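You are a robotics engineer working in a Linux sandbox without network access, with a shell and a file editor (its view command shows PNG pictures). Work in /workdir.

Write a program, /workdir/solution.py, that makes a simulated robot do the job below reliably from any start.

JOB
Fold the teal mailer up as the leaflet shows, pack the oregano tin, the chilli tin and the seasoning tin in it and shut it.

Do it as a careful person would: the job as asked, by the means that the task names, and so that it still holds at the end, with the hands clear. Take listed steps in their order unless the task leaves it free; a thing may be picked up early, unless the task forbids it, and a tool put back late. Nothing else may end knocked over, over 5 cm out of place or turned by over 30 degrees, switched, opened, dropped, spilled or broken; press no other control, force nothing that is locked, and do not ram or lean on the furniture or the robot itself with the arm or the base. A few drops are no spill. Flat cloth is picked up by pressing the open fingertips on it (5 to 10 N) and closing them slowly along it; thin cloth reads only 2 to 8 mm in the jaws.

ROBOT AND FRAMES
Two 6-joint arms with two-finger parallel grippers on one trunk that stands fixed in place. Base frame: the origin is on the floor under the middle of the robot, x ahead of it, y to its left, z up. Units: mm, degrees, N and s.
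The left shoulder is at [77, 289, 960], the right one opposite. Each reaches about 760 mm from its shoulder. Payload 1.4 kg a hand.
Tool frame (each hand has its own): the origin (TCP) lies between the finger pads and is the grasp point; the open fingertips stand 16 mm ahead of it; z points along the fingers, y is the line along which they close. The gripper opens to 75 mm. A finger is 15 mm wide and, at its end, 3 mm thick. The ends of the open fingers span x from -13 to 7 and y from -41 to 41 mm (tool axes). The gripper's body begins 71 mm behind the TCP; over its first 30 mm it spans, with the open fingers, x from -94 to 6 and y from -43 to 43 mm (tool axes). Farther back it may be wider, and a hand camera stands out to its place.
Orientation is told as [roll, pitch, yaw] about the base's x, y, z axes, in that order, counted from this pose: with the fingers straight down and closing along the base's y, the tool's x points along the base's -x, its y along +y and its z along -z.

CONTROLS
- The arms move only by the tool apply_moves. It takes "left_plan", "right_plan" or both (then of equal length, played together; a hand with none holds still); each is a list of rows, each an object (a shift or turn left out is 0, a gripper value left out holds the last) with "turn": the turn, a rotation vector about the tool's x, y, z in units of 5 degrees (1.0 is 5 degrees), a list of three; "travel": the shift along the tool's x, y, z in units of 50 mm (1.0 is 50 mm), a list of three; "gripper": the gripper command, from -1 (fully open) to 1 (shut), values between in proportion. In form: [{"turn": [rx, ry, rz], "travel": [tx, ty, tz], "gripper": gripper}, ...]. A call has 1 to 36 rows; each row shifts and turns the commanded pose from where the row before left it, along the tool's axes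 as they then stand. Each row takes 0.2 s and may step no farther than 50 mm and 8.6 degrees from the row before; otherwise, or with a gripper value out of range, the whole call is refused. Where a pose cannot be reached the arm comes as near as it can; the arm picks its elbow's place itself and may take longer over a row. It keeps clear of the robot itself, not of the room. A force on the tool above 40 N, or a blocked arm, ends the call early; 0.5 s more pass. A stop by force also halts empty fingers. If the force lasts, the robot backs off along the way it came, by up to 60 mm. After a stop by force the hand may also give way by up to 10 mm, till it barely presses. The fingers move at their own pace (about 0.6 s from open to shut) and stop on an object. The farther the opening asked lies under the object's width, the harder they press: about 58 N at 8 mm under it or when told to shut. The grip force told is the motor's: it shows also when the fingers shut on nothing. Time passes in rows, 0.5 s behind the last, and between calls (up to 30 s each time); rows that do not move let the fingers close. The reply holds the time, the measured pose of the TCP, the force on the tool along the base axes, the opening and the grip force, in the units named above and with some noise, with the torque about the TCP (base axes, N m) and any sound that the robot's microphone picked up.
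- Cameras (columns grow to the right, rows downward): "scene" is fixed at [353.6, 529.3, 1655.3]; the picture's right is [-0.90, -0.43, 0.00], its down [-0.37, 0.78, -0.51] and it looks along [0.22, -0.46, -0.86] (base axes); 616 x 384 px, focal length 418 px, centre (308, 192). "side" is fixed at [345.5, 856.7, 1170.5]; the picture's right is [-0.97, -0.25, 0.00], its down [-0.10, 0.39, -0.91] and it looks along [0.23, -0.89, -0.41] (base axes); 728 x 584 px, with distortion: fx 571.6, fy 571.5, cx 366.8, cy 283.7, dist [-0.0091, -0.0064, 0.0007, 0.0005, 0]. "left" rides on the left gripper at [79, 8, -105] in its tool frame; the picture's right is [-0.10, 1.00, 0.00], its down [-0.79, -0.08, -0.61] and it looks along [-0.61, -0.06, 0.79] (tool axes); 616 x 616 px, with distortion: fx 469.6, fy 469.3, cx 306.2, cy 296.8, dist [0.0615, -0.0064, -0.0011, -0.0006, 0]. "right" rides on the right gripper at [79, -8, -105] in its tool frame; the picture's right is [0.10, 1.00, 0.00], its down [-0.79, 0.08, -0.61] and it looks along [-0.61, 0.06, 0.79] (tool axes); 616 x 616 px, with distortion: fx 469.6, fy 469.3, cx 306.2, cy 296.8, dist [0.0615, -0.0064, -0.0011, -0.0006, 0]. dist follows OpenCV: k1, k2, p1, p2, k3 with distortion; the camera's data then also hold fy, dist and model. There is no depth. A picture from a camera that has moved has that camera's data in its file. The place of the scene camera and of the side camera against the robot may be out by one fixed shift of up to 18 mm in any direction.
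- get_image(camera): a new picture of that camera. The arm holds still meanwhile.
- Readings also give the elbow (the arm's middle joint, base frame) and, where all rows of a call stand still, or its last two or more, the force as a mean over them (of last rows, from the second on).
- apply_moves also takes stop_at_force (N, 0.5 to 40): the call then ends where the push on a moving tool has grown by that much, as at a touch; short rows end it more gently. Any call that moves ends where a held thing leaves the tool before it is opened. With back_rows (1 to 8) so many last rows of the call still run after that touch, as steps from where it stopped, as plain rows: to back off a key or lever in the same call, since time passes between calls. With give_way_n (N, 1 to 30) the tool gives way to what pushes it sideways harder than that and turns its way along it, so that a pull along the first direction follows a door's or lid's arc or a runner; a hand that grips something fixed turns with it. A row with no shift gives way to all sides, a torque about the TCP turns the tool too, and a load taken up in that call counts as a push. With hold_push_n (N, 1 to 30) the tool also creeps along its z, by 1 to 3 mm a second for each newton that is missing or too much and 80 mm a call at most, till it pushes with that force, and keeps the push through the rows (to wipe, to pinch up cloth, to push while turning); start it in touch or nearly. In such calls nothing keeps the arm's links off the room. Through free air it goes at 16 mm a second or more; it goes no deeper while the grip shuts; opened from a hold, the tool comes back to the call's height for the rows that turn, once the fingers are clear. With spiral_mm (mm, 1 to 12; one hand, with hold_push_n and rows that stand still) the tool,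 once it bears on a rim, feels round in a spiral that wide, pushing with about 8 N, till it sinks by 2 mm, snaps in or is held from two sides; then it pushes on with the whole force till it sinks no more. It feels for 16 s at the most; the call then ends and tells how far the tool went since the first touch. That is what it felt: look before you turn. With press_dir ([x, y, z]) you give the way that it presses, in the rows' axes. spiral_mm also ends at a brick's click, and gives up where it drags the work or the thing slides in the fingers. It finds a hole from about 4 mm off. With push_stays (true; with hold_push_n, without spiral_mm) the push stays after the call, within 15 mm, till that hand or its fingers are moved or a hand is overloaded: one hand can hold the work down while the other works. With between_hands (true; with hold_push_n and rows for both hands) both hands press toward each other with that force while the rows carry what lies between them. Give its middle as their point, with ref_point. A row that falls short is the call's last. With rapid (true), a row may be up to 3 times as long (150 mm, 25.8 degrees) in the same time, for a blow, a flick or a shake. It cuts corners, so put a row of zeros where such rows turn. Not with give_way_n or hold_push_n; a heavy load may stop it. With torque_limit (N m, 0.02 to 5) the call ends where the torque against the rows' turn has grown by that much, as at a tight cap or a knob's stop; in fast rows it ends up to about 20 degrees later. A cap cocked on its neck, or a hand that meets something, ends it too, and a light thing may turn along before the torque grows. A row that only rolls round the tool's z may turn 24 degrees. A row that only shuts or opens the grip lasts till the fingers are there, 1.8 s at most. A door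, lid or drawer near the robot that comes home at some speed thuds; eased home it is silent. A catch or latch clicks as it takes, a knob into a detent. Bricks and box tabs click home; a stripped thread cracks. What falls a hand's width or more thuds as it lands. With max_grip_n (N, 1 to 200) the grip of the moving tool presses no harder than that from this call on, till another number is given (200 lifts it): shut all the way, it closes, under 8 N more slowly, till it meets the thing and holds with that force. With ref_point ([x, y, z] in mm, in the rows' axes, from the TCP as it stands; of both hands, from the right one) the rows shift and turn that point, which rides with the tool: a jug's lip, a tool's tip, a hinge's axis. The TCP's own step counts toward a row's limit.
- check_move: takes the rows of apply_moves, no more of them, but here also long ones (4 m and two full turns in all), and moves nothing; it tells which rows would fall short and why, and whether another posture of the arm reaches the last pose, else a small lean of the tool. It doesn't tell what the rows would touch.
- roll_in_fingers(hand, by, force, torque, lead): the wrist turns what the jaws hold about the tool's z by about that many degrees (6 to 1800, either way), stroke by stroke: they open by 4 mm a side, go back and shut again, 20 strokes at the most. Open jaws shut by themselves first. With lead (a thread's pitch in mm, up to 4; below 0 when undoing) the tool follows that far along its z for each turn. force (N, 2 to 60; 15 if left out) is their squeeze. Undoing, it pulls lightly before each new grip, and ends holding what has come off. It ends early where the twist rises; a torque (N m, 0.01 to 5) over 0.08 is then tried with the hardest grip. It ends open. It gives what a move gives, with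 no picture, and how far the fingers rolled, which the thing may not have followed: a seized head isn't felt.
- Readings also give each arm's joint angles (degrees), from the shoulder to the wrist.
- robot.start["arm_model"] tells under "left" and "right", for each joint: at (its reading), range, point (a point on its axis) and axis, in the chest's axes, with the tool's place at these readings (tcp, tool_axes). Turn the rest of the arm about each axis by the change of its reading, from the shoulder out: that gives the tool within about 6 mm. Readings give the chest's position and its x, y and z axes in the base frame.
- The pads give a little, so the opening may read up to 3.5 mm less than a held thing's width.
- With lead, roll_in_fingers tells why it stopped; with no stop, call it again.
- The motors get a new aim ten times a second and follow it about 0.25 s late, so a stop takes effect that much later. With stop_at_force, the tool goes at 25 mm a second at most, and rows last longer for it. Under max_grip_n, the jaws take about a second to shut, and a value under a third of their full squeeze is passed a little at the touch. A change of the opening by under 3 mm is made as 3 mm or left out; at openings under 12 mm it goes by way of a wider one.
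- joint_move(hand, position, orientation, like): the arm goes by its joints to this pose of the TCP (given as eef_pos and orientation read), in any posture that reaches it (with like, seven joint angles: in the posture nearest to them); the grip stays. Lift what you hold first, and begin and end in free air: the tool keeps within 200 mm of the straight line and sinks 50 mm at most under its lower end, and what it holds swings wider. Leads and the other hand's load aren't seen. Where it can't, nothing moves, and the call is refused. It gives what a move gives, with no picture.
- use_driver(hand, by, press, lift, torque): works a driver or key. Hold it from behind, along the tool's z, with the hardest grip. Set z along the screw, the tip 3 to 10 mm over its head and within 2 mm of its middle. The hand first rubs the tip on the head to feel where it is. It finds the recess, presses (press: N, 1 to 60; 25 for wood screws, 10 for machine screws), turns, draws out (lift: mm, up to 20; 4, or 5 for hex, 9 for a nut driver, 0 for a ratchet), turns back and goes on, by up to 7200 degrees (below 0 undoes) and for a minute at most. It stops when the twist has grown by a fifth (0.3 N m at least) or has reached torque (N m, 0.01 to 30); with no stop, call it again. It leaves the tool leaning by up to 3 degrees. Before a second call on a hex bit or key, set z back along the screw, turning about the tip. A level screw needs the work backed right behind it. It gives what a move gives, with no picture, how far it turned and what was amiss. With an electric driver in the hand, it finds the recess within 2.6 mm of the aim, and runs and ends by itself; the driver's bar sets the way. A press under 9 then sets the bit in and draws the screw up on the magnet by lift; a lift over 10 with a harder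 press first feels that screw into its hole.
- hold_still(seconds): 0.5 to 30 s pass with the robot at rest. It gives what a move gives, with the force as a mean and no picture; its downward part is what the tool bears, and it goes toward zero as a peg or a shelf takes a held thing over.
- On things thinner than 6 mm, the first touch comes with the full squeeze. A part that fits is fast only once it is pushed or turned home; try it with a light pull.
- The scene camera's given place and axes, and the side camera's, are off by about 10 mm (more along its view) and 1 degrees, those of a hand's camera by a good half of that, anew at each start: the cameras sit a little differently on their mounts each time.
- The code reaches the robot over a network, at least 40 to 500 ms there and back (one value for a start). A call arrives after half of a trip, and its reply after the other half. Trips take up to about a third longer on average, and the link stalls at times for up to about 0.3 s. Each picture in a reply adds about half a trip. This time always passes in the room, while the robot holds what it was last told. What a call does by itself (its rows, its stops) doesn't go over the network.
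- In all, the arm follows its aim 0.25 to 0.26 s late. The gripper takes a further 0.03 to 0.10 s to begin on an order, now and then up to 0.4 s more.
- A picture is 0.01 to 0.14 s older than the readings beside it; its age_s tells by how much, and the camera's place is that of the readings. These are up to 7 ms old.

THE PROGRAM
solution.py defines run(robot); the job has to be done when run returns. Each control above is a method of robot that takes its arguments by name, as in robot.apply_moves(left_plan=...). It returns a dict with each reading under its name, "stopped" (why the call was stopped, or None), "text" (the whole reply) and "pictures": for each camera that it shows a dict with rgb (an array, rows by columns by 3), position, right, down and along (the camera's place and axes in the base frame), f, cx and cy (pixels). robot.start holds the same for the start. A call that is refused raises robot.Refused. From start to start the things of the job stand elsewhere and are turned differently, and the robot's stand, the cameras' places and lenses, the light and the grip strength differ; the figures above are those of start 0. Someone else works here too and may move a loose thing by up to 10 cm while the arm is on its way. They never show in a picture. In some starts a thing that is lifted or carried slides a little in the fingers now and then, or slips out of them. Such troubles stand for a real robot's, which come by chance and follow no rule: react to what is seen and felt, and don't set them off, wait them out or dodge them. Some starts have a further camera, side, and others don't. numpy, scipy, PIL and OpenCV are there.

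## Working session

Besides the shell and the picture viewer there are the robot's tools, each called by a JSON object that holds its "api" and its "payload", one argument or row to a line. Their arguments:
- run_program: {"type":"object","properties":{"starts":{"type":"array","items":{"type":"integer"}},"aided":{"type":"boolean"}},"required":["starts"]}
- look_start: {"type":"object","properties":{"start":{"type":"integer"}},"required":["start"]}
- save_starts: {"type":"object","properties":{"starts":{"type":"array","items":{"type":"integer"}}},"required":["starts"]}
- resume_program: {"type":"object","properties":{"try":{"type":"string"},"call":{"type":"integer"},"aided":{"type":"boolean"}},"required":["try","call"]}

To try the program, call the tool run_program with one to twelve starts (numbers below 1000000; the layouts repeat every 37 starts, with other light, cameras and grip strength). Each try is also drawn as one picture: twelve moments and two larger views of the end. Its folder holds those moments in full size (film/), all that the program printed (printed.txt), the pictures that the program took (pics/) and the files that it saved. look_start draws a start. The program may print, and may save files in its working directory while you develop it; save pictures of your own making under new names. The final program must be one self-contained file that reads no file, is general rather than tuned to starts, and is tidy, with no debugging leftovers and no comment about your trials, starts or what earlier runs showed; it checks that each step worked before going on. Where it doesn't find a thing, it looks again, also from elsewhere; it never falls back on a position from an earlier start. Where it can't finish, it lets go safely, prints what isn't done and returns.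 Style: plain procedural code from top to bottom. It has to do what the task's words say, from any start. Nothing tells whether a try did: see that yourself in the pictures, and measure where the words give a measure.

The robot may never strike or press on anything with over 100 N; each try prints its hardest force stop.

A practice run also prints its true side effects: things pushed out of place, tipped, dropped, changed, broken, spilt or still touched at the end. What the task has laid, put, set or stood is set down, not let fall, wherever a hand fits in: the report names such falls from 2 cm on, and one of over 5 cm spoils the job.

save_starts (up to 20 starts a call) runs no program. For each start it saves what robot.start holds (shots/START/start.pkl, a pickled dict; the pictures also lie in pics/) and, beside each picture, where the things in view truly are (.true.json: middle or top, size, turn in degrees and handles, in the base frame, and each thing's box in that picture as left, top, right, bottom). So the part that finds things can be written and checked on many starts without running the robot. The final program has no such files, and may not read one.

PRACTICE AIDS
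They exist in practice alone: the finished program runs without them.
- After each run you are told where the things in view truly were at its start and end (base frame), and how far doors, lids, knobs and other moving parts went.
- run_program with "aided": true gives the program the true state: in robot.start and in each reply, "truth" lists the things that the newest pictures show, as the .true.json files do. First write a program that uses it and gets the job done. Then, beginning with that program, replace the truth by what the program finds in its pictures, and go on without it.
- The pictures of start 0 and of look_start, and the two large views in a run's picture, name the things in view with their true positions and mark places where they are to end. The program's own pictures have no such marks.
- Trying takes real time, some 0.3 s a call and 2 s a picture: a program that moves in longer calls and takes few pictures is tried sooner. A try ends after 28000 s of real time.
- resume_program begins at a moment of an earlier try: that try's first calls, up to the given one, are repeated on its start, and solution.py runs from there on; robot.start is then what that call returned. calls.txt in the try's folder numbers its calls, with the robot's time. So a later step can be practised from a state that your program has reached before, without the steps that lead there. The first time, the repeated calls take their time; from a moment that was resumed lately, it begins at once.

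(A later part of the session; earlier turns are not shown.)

```bash
cd /workdir; ls; ls src exp tools; wc -l src/*.py; cat src/a_base.py
```

```text
__pycache__
an
exp
pics
runs
shots
solution.py
src
start0
tools
view
exp:
dbg.py
e1.py
e10.py
e11.py
e12.py
e13.py
e14.py
e15.py
e2.py
e3.py
e4.py
e5.py
e6.py
e7.py
e8.py
e9.py
lib0.py
lib1.py
vis.py

src:
a_base.py
b_vision.py
c_motion.py
d_place.py
e_fold.py
x_debug.py

tools:
cam.py
clear.py
env.py
last.sh
lg.sh
mk.sh
mock.py
sheet.py
sides.py
tops.py
  170 src/a_base.py
  250 src/b_vision.py
  275 src/c_motion.py
  102 src/d_place.py
   76 src/e_fold.py
   83 src/x_debug.py
  956 total
"""Folds a roll-end mailer from its flat blank, packs three tins into it and shuts it.

Lengths are in mm and angles in degrees.  The mailer's frame has its origin on the table under the middle of the
floor, X to the right side wall and Y to the lid.
"""
import cv2
import numpy as np
from scipy.ndimage import map_coordinates
from scipy.optimize import least_squares

HANDS = ('left', 'right')
SIDE = {'left': 1, 'right': -1}
OTHER = {'left': 'right', 'right': 'left'}
OPEN, SHUT = -1., 1.
S = {}


class GiveUp(Exception):
    """A step did not work and cannot be repeated."""


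# ---------------------------------------------------------------- geometry

def A(*values):
    return np.array(values, float)


X, Y, Z = np.eye(3)


def unit(v):
    return np.array(v, float) / np.linalg.norm(v, axis=-1, keepdims=True)


def sin(angle):
    return np.sin(np.radians(angle))


def cos(angle):
    return np.cos(np.radians(angle))


def atan(y, x):
    return np.degrees(np.arctan2(y, x))


def wrap(angle):
    return (angle + 180) % 360 - 180


def turn(vector):
    """The rotation matrix of a rotation vector."""
    return cv2.Rodrigues(np.radians(np.array(vector, float)))[0]


def turn_of(R):
    """The rotation vector of a rotation matrix."""
    axis = A(R[2, 1] - R[1, 2], R[0, 2] - R[2, 0], R[1, 0] - R[0, 1]) / 2
    size = np.linalg.norm(axis)
    return axis / max(size, 1e-12) * atan(size, (np.trace(R) - 1) / 2)


def Rx(angle):
    return turn([angle, 0, 0])


def Ry(angle):
    return turn([0, angle, 0])


def Rz(angle):
    return turn([0, 0, angle])


def tool_axes(fingers, camera):
    """The tool's axes with the fingers pointing one way and the camera as far as can be toward another."""
    z = unit(fingers)
    x = unit(camera - z * (camera * z).sum(-1, keepdims=True))
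    return np.stack([x, np.cross(z, x), z], -1)


def lean(toward, angle):
    """Straight down, tipped by an angle toward a level direction."""
    return -Z * cos(angle) + unit(toward) * sin(angle)


# ---------------------------------------------------------------- the arms

JOINT_RANGE = np.array([[-148, 173], [-88, 118], [2, 175], [-88, 88], [2, 178], [-118, 118]], float)
FLANGE = np.array([[0., 0, 1], [0, 1, 0], [-1, 0, 0]])
WRIST_TO_TCP = A(44, 0, 166.3)
TIP = A(.5, 0, 16)
STIFFNESS = A(80, 80, 80, 12, 15, 15)
MASSES = A(1.4, 1., .45, .4, .7)
# What may be off in an arm: its joints' zeros, gains and sag, its foot's shift and tilt, its camera's shift and tilt.
ERROR_MEAN = np.r_[np.zeros(12), 0, .04, .08, .5, .5, .1, np.zeros(12)]
ERROR_SIZE = np.r_[.4, .6, .6, 3, 2, 2, [.012] * 6, .01, .05, .1, .4, .6, .2, 25, 25, 15, .6, .8, 4, 9, 7, 9, .7, .7, .7]


def shoulder(hand):
    return A(60, 300 * SIDE[hand], 960)


def forward(hand, q):
    """The TCP's pose at these joint angles, and a point and the axis of each joint."""
    s = SIDE[hand]
    R = Rz(-s * q[0])
    points = [shoulder(hand), shoulder(hand) + 20 * R[:, 0]]
    for angle, link in ((q[1], (0, 0, 264)), (q[2] - 90, (245, 0, 60)), (q[3], (74, 0, 0))):
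        R = R @ Ry(angle)
        points.append(points[-1] + R @ link)
    T = R @ Rz(s * (q[4] - 90)) @ Rx(-s * q[5]) @ FLANGE
    axes = [-s * Z, R[:, 1], R[:, 1], R[:, 1], s * R[:, 2], -s * T[:, 2]]
    return points[-1] + T @ WRIST_TO_TCP, T, np.array(points + points[-1:]), np.array(axes)


def inverse(hand, p, R):
    """The joint angles of TCP poses, and how far they stay from the arm's limits."""
    s = SIDE[hand]
    w, U = p - R @ WRIST_TO_TCP - shoulder(hand), R @ FLANGE.T
    pan = atan(w[..., 1], w[..., 0])
    ahead = cos(pan) * U[..., 0, 0] + sin(pan) * U[..., 1, 0]
    across = cos(pan)[..., None] * U[..., 1, :] - sin(pan)[..., None] * U[..., 0, :]
    acos = lambda c: np.degrees(np.arccos(np.clip(c, -1, 1)))
    yaw, pitch, roll = 90 - acos(across[..., 0]), atan(-U[..., 2, 0], ahead), atan(-across[..., 2], across[..., 1])
    out, up = np.hypot(w[..., 0], w[..., 1]) - 20 - 74 * cos(pitch), w[..., 2] + 74 * sin(pitch)
    upper, fore, span = 264., np.hypot(245, 60), np.hypot(out, up)
    lift = atan(out, up) - acos((upper ** 2 + span ** 2 - fore ** 2) / (2 * upper * span))
    elbow = acos((span ** 2 - upper ** 2 - fore ** 2) / (2 * upper * fore)) + atan(60, 245)
    q = np.stack([-s * pan, lift, elbow, pitch - lift - elbow + 90, 90 + s * yaw, -s * roll], -1)
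    return q, np.minimum(np.minimum(q - JOINT_RANGE[:, 0], JOINT_RANGE[:, 1] - q).min(-1), (upper + fore - span) / 2)


def posture(hand, p, R):
    """The joint angles of a TCP pose and the torques that gravity puts on the joints there."""
    q = inverse(hand, p, R)[0]
    _, T, points, axes = forward(hand, q)
    centres = np.array([(points[1] + points[2]) / 2, (points[2] + points[3]) / 2, points[3], points[4], points[4] + T @ (5, 0, 60)])
    moments = [MASSES[k:] @ (centres[k:] - point) for k, point in zip((0, 0, 1, 2, 4, 4), points)]
    return q, np.cross(axes, moments)[:, 2] * 9.81e-3


def erring_pose(hand, q, torques, error):
    """Where an arm with these errors truly holds its TCP."""
    p, R = forward(hand, q + error[:6] + error[6:12] * (q - (30, 30, 100, 30, 90, 0)) - error[12:18] * torques)[:2]
    tilt = turn(error[21:24])
    return shoulder(hand) + error[18:21] + tilt @ (p - shoulder(hand)), tilt @ R


def true_pose(hand, p, R):
    """Where the TCP truly is when it reads p and R."""
    q, torques = posture(hand, p, R)
    p0, R0 = forward(hand, q)[:2]
    p1, R1 = erring_pose(hand, q, torques, S['error'][hand])
    return p + p1 - p0, R1 @ R0.T @ R


def reading_for(hand, p, R):
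    """What the TCP has to read in order to be at p and R."""
    aim, axes = p, R
    for _ in range(3):
        got, got_axes = true_pose(hand, aim, axes)
        aim, axes = aim + p - got, R @ got_axes.T @ axes
    return aim, axes


def reading(hand, reply=None):
    reply = reply or S['reply']
    roll, pitch, yaw = reply[hand + '_orientation']
    return A(*reply[hand + '_eef_pos']), Rz(yaw) @ Ry(pitch) @ Rx(roll) @ np.diag([-1., 1, -1])
```

```bash
cd /workdir; cat src/c_motion.py src/e_fold.py
```

```text
# ---------------------------------------------------------------- moving

# Points of a hand, in the tool's frame: camera, gripper body and wrist.
HAND_POINTS = np.array([[104, -20, -105], [104, 20, -105], [79, 0, -85], [79, 0, -125], [-94, -45, -62], [-94, 45, -62],
                        [6, -58, -71], [6, 58, -71], [-80, 0, -170], [-8, 0, -170], [-44, 40, -170], [-44, -40, -170]], float)


def mailer_frame(place=None):
    x, y, yaw = S['place'] if place is None else place
    return A(x, y, TABLE), Rz(yaw)


def in_room(point, axes, at=TIP, place=None):
    """The TCP pose that puts the tool's point 'at' on a point of the mailer's frame."""
    origin, F = mailer_frame(place)
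    return origin + F @ (np.array(point, float) - axes @ at), F @ axes


def tip_now(hand, at=TIP):
    """Where a point of the tool is now, and the tool's axes, in the mailer's frame."""
    origin, F = mailer_frame()
    p, R = true_pose(hand, *reading(hand))
    return F.T @ (p + R @ at - origin), F.T @ R


def margin(hand, p, R):
    """How much room a TCP pose leaves to the arm's limits, the robot's body and the table; below 0 it is not to be had."""
    points = p[..., None, :] + HAND_POINTS @ np.swapaxes(R, -1, -2)
    body = np.maximum(points[..., 0] - 168, 800 - points[..., 2]) / 2
    return np.minimum(inverse(hand, p, R)[1], np.minimum(body, (points[..., 2] - TABLE - 5) * 2).min(-1))


def move(plans, step=25., swing=6., **options):
    """Plays lists of (position, axes, grip[, rows]) in the room's frame, one list a hand, all in step."""
    rows, aims = {h: [] for h in plans}, {h: [] for h in plans}
    last = {h: S['aim'][h] for h in plans}
    for k in range(max(map(len, plans.values()))):
        goals = {h: plan[min(k, len(plan) - 1)] for h, plan in plans.items()}
        ends = {h: reading_for(h, *goal[:2]) for h, goal in goals.items()}
        count = max(max(np.linalg.norm(ends[h][0] - last[h][0]) / step, np.linalg.norm(turn_of(last[h][1].T @ ends[h][1])) / swing,
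                        *goals[h][3:], 1) for h in plans)
        count = int(np.ceil(count - 1e-6))
        for h in plans:
            p, R = last[h]
            shift, spin = (ends[h][0] - p) / count, turn_of(R.T @ ends[h][1]) / count
            for _ in range(count):
                rows[h].append({'travel': (R.T @ shift / 50).tolist(), 'turn': (spin / 5).tolist()})
                if goals[h][2] is not None:
                    rows[h][-1]['gripper'] = float(goals[h][2])
                p, R = p + shift, R @ turn(spin)
                aims[h].append((p, R))
            last[h] = ends[h]
    total = len(rows[next(iter(plans))])
    size = int(np.ceil(total / np.ceil(total / 36)))
    for first in range(0, total, size):
        reply = S['reply'] = S['robot'].apply_moves(**{h + '_plan': rows[h][first:first + size] for h in plans}, **options)
        S['heard'] += reply['text']
        short = [h for h in plans if reply['stopped'] or h + ' hand out of reach' in reply['text']]
        for h in plans:
            S['aim'][h] = reading(h) if h in short else aims[h][min(first + size, total) - 1]
        if short:
            return False
    return True


def bearing(hand, p, R, force, at=TIP):
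    """The pose to aim at so that the soft joints, held up at p and R, push with a force at a point of the tool."""
    q = inverse(hand, p, R)[0]
    p0, R0, points, axes = forward(hand, q)
    p1, R1 = forward(hand, q + np.degrees(np.cross(axes, (p0 + R0 @ at - points) / 1000) @ force / STIFFNESS))[:2]
    return p + p1 - p0, R1 @ R0.T @ R


def step_to(point, axes, grip=None, rows=1, force=(0, 0, 0), at=TIP):
    """A waypoint in the mailer's frame: where the tool's point 'at' goes, and the force it is to push with there."""
    return {'point': np.array(point, float), 'axes': axes, 'grip': grip, 'rows': rows, 'force': np.array(force, float), 'at': at}


def sweep(plans, **options):
    """Moves the hands through their waypoints, in step."""
    F = mailer_frame()[1]
    return move({h: [(*bearing(h, *in_room(w['point'], w['axes'], w['at']), F @ w['force'], w['at']), w['grip'], w['rows'])
                     for w in plan] for h, plan in plans.items()}, **options)


def hover(hand, point, axes, grip=SHUT, at=TIP):
    return fly(hand, *in_room(point, axes, at), grip)


def by_joints(hand, start, end, count=6):
    """Poses on the way from one pose to another with the tip on a straight line and the wrist's joints turning evenly."""
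    (p0, R0), (p1, R1) = start, end
    q0, q1 = inverse(hand, p0, R0)[0], inverse(hand, p1, R1)[0]
    return [(p0 + (p1 - p0) * k / count, forward(hand, q0 + (q1 - q0) * k / count)[1]) for k in range(1, count)] + [end]


def fly(hand, p, R, grip=None):
    """Goes straight to a pose through free air, once more from where the hand reads if it did not get there."""
    for _ in range(3):
        start = true_pose(hand, *S['aim'][hand])
        count = int(max(np.linalg.norm(p - start[0]) / 40, np.linalg.norm(turn_of(start[1].T @ R)) / 7)) + 1
        move({hand: [(*pose, grip) for pose in by_joints(hand, start, (p, R), count)]}, step=48., swing=8.3)
        S['aim'][hand], aim = reading(hand), S['aim'][hand]
        there, axes = true_pose(hand, *reading(hand))
        if np.linalg.norm(there - p) < 6 and np.linalg.norm(turn_of(axes.T @ R)) < 3:
            S['aim'][hand] = aim
            return True
    return False


def park(hand, grip=None):
    """Takes a hand out of the way, to its own side."""
    s = SIDE[hand]
    return fly(hand, A(300, 40 + 440 * s, TABLE + 200), tool_axes(lean(X, 15), -X), grip)


# ---------------------------------------------------------------- looking

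def snap(camera):
    """A new view: the picture, where its camera truly is, and how far that may be off."""
    pic = colours(dict(S['robot'].get_image(camera=camera)['pictures'][camera]))
    if camera not in HANDS:
        return (pic, *S['fixed'].get(camera, (*camera_pose(pic), (15., 1.5))))
    eye, axes = camera_pose(pic)
    pic['mount'] = S['mount'][camera]
    R = axes @ pic['mount'][1].T
    pic['reading'] = eye - R @ pic['mount'][0], R
    return (pic, *mounted(pic, true_pose(camera, *pic['reading']), S['error'][camera]), (1., .25))


def mounted(pic, pose, error):
    """The pose of a hand's camera when the TCP has this pose."""
    p, R = pose
    return p + R @ (pic['mount'][0] + error[24:27]), R @ turn(error[27:30]) @ pic['mount'][1]


def fingertip_pixel(pics, error):
    """Where the end of the shut fingers stands out against the card, or None."""
    u, v = np.int32(pixels(pics[0], tip_in_camera(pics[0], error)))
    finger = np.mean([~pic['card'][v - 25:v + 30, u - 30:u + 31] for pic in pics], 0) > .7
    rows = np.flatnonzero(finger.sum(1) >= 4)
    if len(pics) < 5 or not len(rows) or not 3 < rows[0] < 45:
        return None
    return A(u - 30 + np.nonzero(finger[rows[0] + 1:rows[0] + 5])[1].mean(), v - 25 + rows[0] - .5)


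def tip_in_camera(pic, error):
    eye, axes = mounted(pic, (np.zeros(3), np.eye(3)), error)
    return (A(4.8, 0, 15.5) - eye) @ axes


def solve_arm(hand, shots):
    """The arm's errors that best explain where its camera was found in pictures of the blank, and what is left over."""
    pics = [pic for pic, _ in shots]
    postures = [posture(hand, *pic['reading']) for pic in pics]
    weights = [np.linalg.inv(np.linalg.cholesky(fit['cov'][3:, 3:] + np.diag([.5] * 3 + [.1] * 3) ** 2)) for _, fit in shots]
    tip = fingertip_pixel(pics, S['error'][hand])

    def residuals(error):
        parts = []
        for (pic, fit), (q, torques), weight in zip(shots, postures, weights):
            eye, axes = mounted(pic, erring_pose(hand, q, torques, error), error)
            parts.append(weight @ np.r_[fit['cameras'][0][0] - eye, turn_of(fit['cameras'][0][1] @ axes.T)])
        if tip is not None:
            parts.append(pixels(pics[0], tip_in_camera(pics[0], error)) - tip)
        return np.r_[np.concatenate(parts), (error - ERROR_MEAN) / ERROR_SIZE]

    result = least_squares(residuals, S['error'][hand], x_scale=ERROR_SIZE, loss='soft_l1', f_scale=2., max_nfev=8)
    return result.x, np.sqrt((result.fun[:6 * len(shots)].reshape(-1, 6) ** 2).mean(1))


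def camera_from_blank(view, spread):
    """Fits a camera's pose to the flat blank at its known place; None if the picture does not bear that out."""
    pic, eye, axes, _ = view
    best = fit_mailer([(pic, eye, axes, spread)], S['place'], {}, slack=(.01, .01), reaches=(30, 20, 12, 7, 4, 3))
    if best['good'] < .75 * best['seen']:
        _, x, y, yaw = match_blank([view], S['place'][:2], 70, S['place'][2] + np.arange(-10, 11, 2), 4.)
        back = Rz(S['place'][2] - yaw)
        moved = (pic, mailer_frame()[0] + back @ (eye - A(x, y, TABLE)), back @ axes, spread)
        best = max(best, fit_mailer([moved], S['place'], {}, slack=(.01, .01), reaches=(20, 12, 7, 4, 3, 3)), key=lambda f: f['score'])
    return best if best['good'] > max(60, .7 * best['seen']) else None


def calibration_poses(hand, count):
    """Poses over the blank, as unlike each other as the arm allows, from which the camera sees much of its rim."""
    random = np.random.default_rng(0)
    origin, F = mailer_frame()
    toward = unit((origin - shoulder(hand)) * (1, 1, 0))
    pool = []
    for _ in range(2500):
        p = origin + A(*random.uniform(-170, 170, 2), random.uniform(65, 170))
        R = tool_axes(lean(Rz(random.uniform(-180, 180)) @ X, random.uniform(0, 45)), Rz(random.uniform(-110, 110)) @ -toward)
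        eye, sight = p + R @ (79, 0, -105), R @ (-.45, 0, .89)
        spot = F.T @ (eye + sight * (TABLE - eye[2]) / min(sight[2], -.01) - origin)
        points = p + HAND_POINTS @ R.T
        if sight[2] < -.6 and abs(spot[0]) < 150 and -70 < spot[1] < 200 and points[:, 0].max() < origin[0] + 190 \
                and points[:, 2].min() > TABLE + 60 and margin(hand, p, R) > 12:
            pool.append((p, R, inverse(hand, p, R)[0] * (2, 2, 1.5, 1, 1.3, .7)))
    if len(pool) < count:
        raise GiveUp('the %s hand cannot look at the blank' % hand)
    chosen = [max(pool, key=lambda c: c[0][2] - 150 * (c[1] @ (-.45, 0, .89))[2])]
    while len(chosen) < count:
        chosen.append(max(pool, key=lambda c: min(np.linalg.norm(c[2] - d[2]) for d in chosen)))
    tour = [chosen.pop(0)]
    while chosen:
        tour.append(chosen.pop(int(np.argmin([np.linalg.norm(c[2] - tour[-1][2]) for c in chosen]))))
    return [pose[:2] for pose in tour]


def calibrate(hand, count=12):
    """Learns how the arm and its camera are off by looking at the flat blank from many sides."""
    shots = []
    for pose in calibration_poses(hand, count):
        fly(hand, *pose, SHUT)
        view = snap(hand)
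        fit = camera_from_blank(view, (25., 5.) if len(shots) < 3 else (12., 4.))
        if fit:
            shots.append((view[0], fit))
            S['error'][hand], misfit = solve_arm(hand, shots)
            LOG('cal', hand, fit['good'], fit['seen'], misfit.round(1))
        else:
            LOG('cal', hand, 'no fit')
    return len(shots) >= .7 * count and (misfit > 2.5).sum() <= 1


def begin(robot):
    S.clear()
    S.update(robot=robot, reply=robot.start, heard='', fixed={}, angles={}, error={h: ERROR_MEAN.copy() for h in HANDS},
             aim={h: reading(h, robot.start) for h in HANDS}, mount={})
    for hand in HANDS:
        if hand in robot.start.get('pictures', {}):
            (p, R), (eye, axes) = reading(hand), camera_pose(robot.start['pictures'][hand])
            S['mount'][hand] = R.T @ (eye - p), R.T @ axes


def look(cameras, free={}, guesses=({},), slack=(8., 3.)):
    """Takes new pictures and corrects the mailer's place and the free creases by them, starting from each guess."""
    views = [snap(camera) for camera in cameras]
    fit = max((fit_mailer(views, S['place'], {**S['angles'], **guess}, free, slack) for guess in guesses), key=lambda f: f['score'])
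    SEEN(views, fit)
    if fit['good'] > max(25, .5 * fit['seen']):
        S['place'], S['angles'] = fit['place'], fit['angles']
        return fit
    return None


def opening(width):
    """The gripper's command for an opening."""
    return 1 - width / 37.5


def fingertip(axes, width, toward):
    """The end of the finger that lies farther toward a direction, in the tool's frame."""
    return TIP + A(0, (width / 2 + 1) * np.sign(axes[:, 1] @ toward), 0)


def hold(hand, x, y, axes, force=16):
    """Presses the mailer on the table with the shut fingertips."""
    hover(hand, (x, y, 60), axes)
    sweep({hand: [step_to((x, y, 10), axes), step_to((x, y, 2), axes, rows=2), step_to((x, y, 2), axes, rows=4, force=-force * Z)]})
    S['holder'] = hand, A(x, y, 2), axes, force


def braced(hand, plan, **options):
    """Moves one hand through its waypoints while the hand that holds the mailer pushes back against it."""
    holder, point, axes, press = S['holder']
    return sweep({hand: plan, holder: [step_to(point, axes, force=-.7 * w['force'] * (1, 1, 0) - press * Z) for w in plan]}, **options)


def let_go(height=90):
    """Lifts the hand that holds the mailer."""
    hand, point, axes, _ = S.pop('holder')
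    sweep({hand: [step_to(point + 4 * Z, axes, rows=4), step_to(point + height * Z, axes)]})


# ---------------------------------------------------------------- folding

def on(name, angles, x, y, off=0.):
    """Where a point of a panel is, 'off' above its outer face, when the creases have these angles."""
    R, t = panel_poses({**S['angles'], **angles})[name]
    return R @ A(x, y, off - CARD / 2) + t


def inward(name, angles):
    """The direction in which a panel's inner face looks."""
    return panel_poses({**S['angles'], **angles})[name][0][:, 2]


def bending(goal, count):
    """Even steps from the creases' present angles to those of a goal."""
    return [{crease: S['angles'].get(crease, 0.) * (1 - share) + angle * share for crease, angle in goal.items()}
            for share in np.linspace(0, 1, count + 1)]


def sprung(goal):
    """Guesses of where creases have come to rest that were to be bent to a goal."""
    return [{}] + [{crease: keep * (angle - 12 * np.sign(angle)) for crease, angle in goal.items()} for keep in (.2, .4, .55, .7)]


def prise(hand, name, edge, normal, camera, goal, preload, enough, most=40):
    """Lifts a flap off the table by the friction of a fingertip against its edge, until it keeps a gap."""
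    width = 32
    for attempt in range(7):
        axes = tool_axes(lean(-normal, 10), camera)
        hover(hand, on(name, {}, *edge) + 15 * normal + 45 * Z, axes, opening(width), fingertip(axes, width, normal))
        look([hand], dict.fromkeys(goal, 6.), sprung(goal) if attempt else [{}])
        start = on(name, {}, *edge)
        gap = start[2] = max(start[2], 0)
        LOG('prise', name, attempt, 'gap %.1f' % gap, truth_line())
        if gap > enough:
            return
        rake = 10 if gap < 3 else 22
        axes = tool_axes(lean(-normal, rake), camera)
        at = fingertip(axes, width, normal) - gap * Z
        force = preload * (1 + .15 * attempt) * (1 if gap < 5 else .6)
        plan = [step_to(start + 11 * normal + 8 * Z, axes, at=at), step_to(start + 11 * normal, axes, rows=4, force=-5 * Z, at=at),
                step_to(start + 2 * normal, axes, rows=8, force=-5 * Z - force * normal, at=at)]
        for angles in bending(goal, 8):
            tilt = panel_poses({**S['angles'], **angles})[name][0]
            follow = tool_axes(lean(-normal, min(rake + np.linalg.norm(turn_of(tilt)), most)), camera)
            plan.append(step_to(on(name, angles, *(edge + 2 * normal[:2])), follow, rows=2, force=-force * tilt @ normal, at=at))
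        top = plan[-1]
        braced(hand, plan + [step_to(top['point'], top['axes'], rows=4, at=at), step_to(start * (1, 1, 0) + 15 * normal + top['point'][2] * Z, tool_axes(lean(-normal, 10), camera), at=at)])
    raise GiveUp('the %s does not lift off the table' % name)


def lever_lid(x=-40, slew=35):
    """Goes under the raised tuck flap and swings the lid up on a taut path, which bends the back wall more than the lid."""
    axes = lambda angle: Rz(slew) @ tool_axes(lean(-Y, angle), -X)
    edge, goal = on('tuck', {}, x, 292), {'back': 80, 'lid': 36, 'tuck': 3}
    ahead = Rz(slew) @ -Y
    depth = min(edge[2] - 9, 42)
    tip = edge + depth * (ahead - Z) - 3 * Z
    behind = tip - (depth + 25) * ahead
    hover('left', behind + 50 * Z, axes(42))
    plan = [step_to(behind, axes(50)), step_to(tip, axes(50), rows=3)]
    for share, angles in zip(np.linspace(0, 1, 8), bending(goal, 7)):
        normal, along = inward('tuck', angles), unit(on('tuck', angles, x, 292) - on('tuck', angles, x, 240))
        slope = atan(along[2], along[1])
        point = on('tuck', angles, tip[0], 292 - 1.3 * depth, -3) if slope > 50 else on('tuck', angles, x, 292) + tip - edge
        plan.append(step_to(point, axes(np.interp(slope, (30, 80), (50, 35))), rows=3, force=(1 + share) * (normal + .6 * along)))
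    back = [step_to(w['point'] - 8 * unit(w['force']), w['axes'], rows=2) for w in plan[:3:-1]]
    return plan + back, goal


def press_over(name, sign, x, angles, axes, extra=0.):
    """Waypoints that push the front or back wall through these angles with a fingertip on its outer face."""
    return [step_to(on(name, {name: angle}, x, sign * 110, -3), axes(angle), rows=3,
                    force=(2 + angle / 19 + extra * np.clip((angle - 115) / 55, 0, 1)) * inward(name, {name: angle})) for angle in angles]
```

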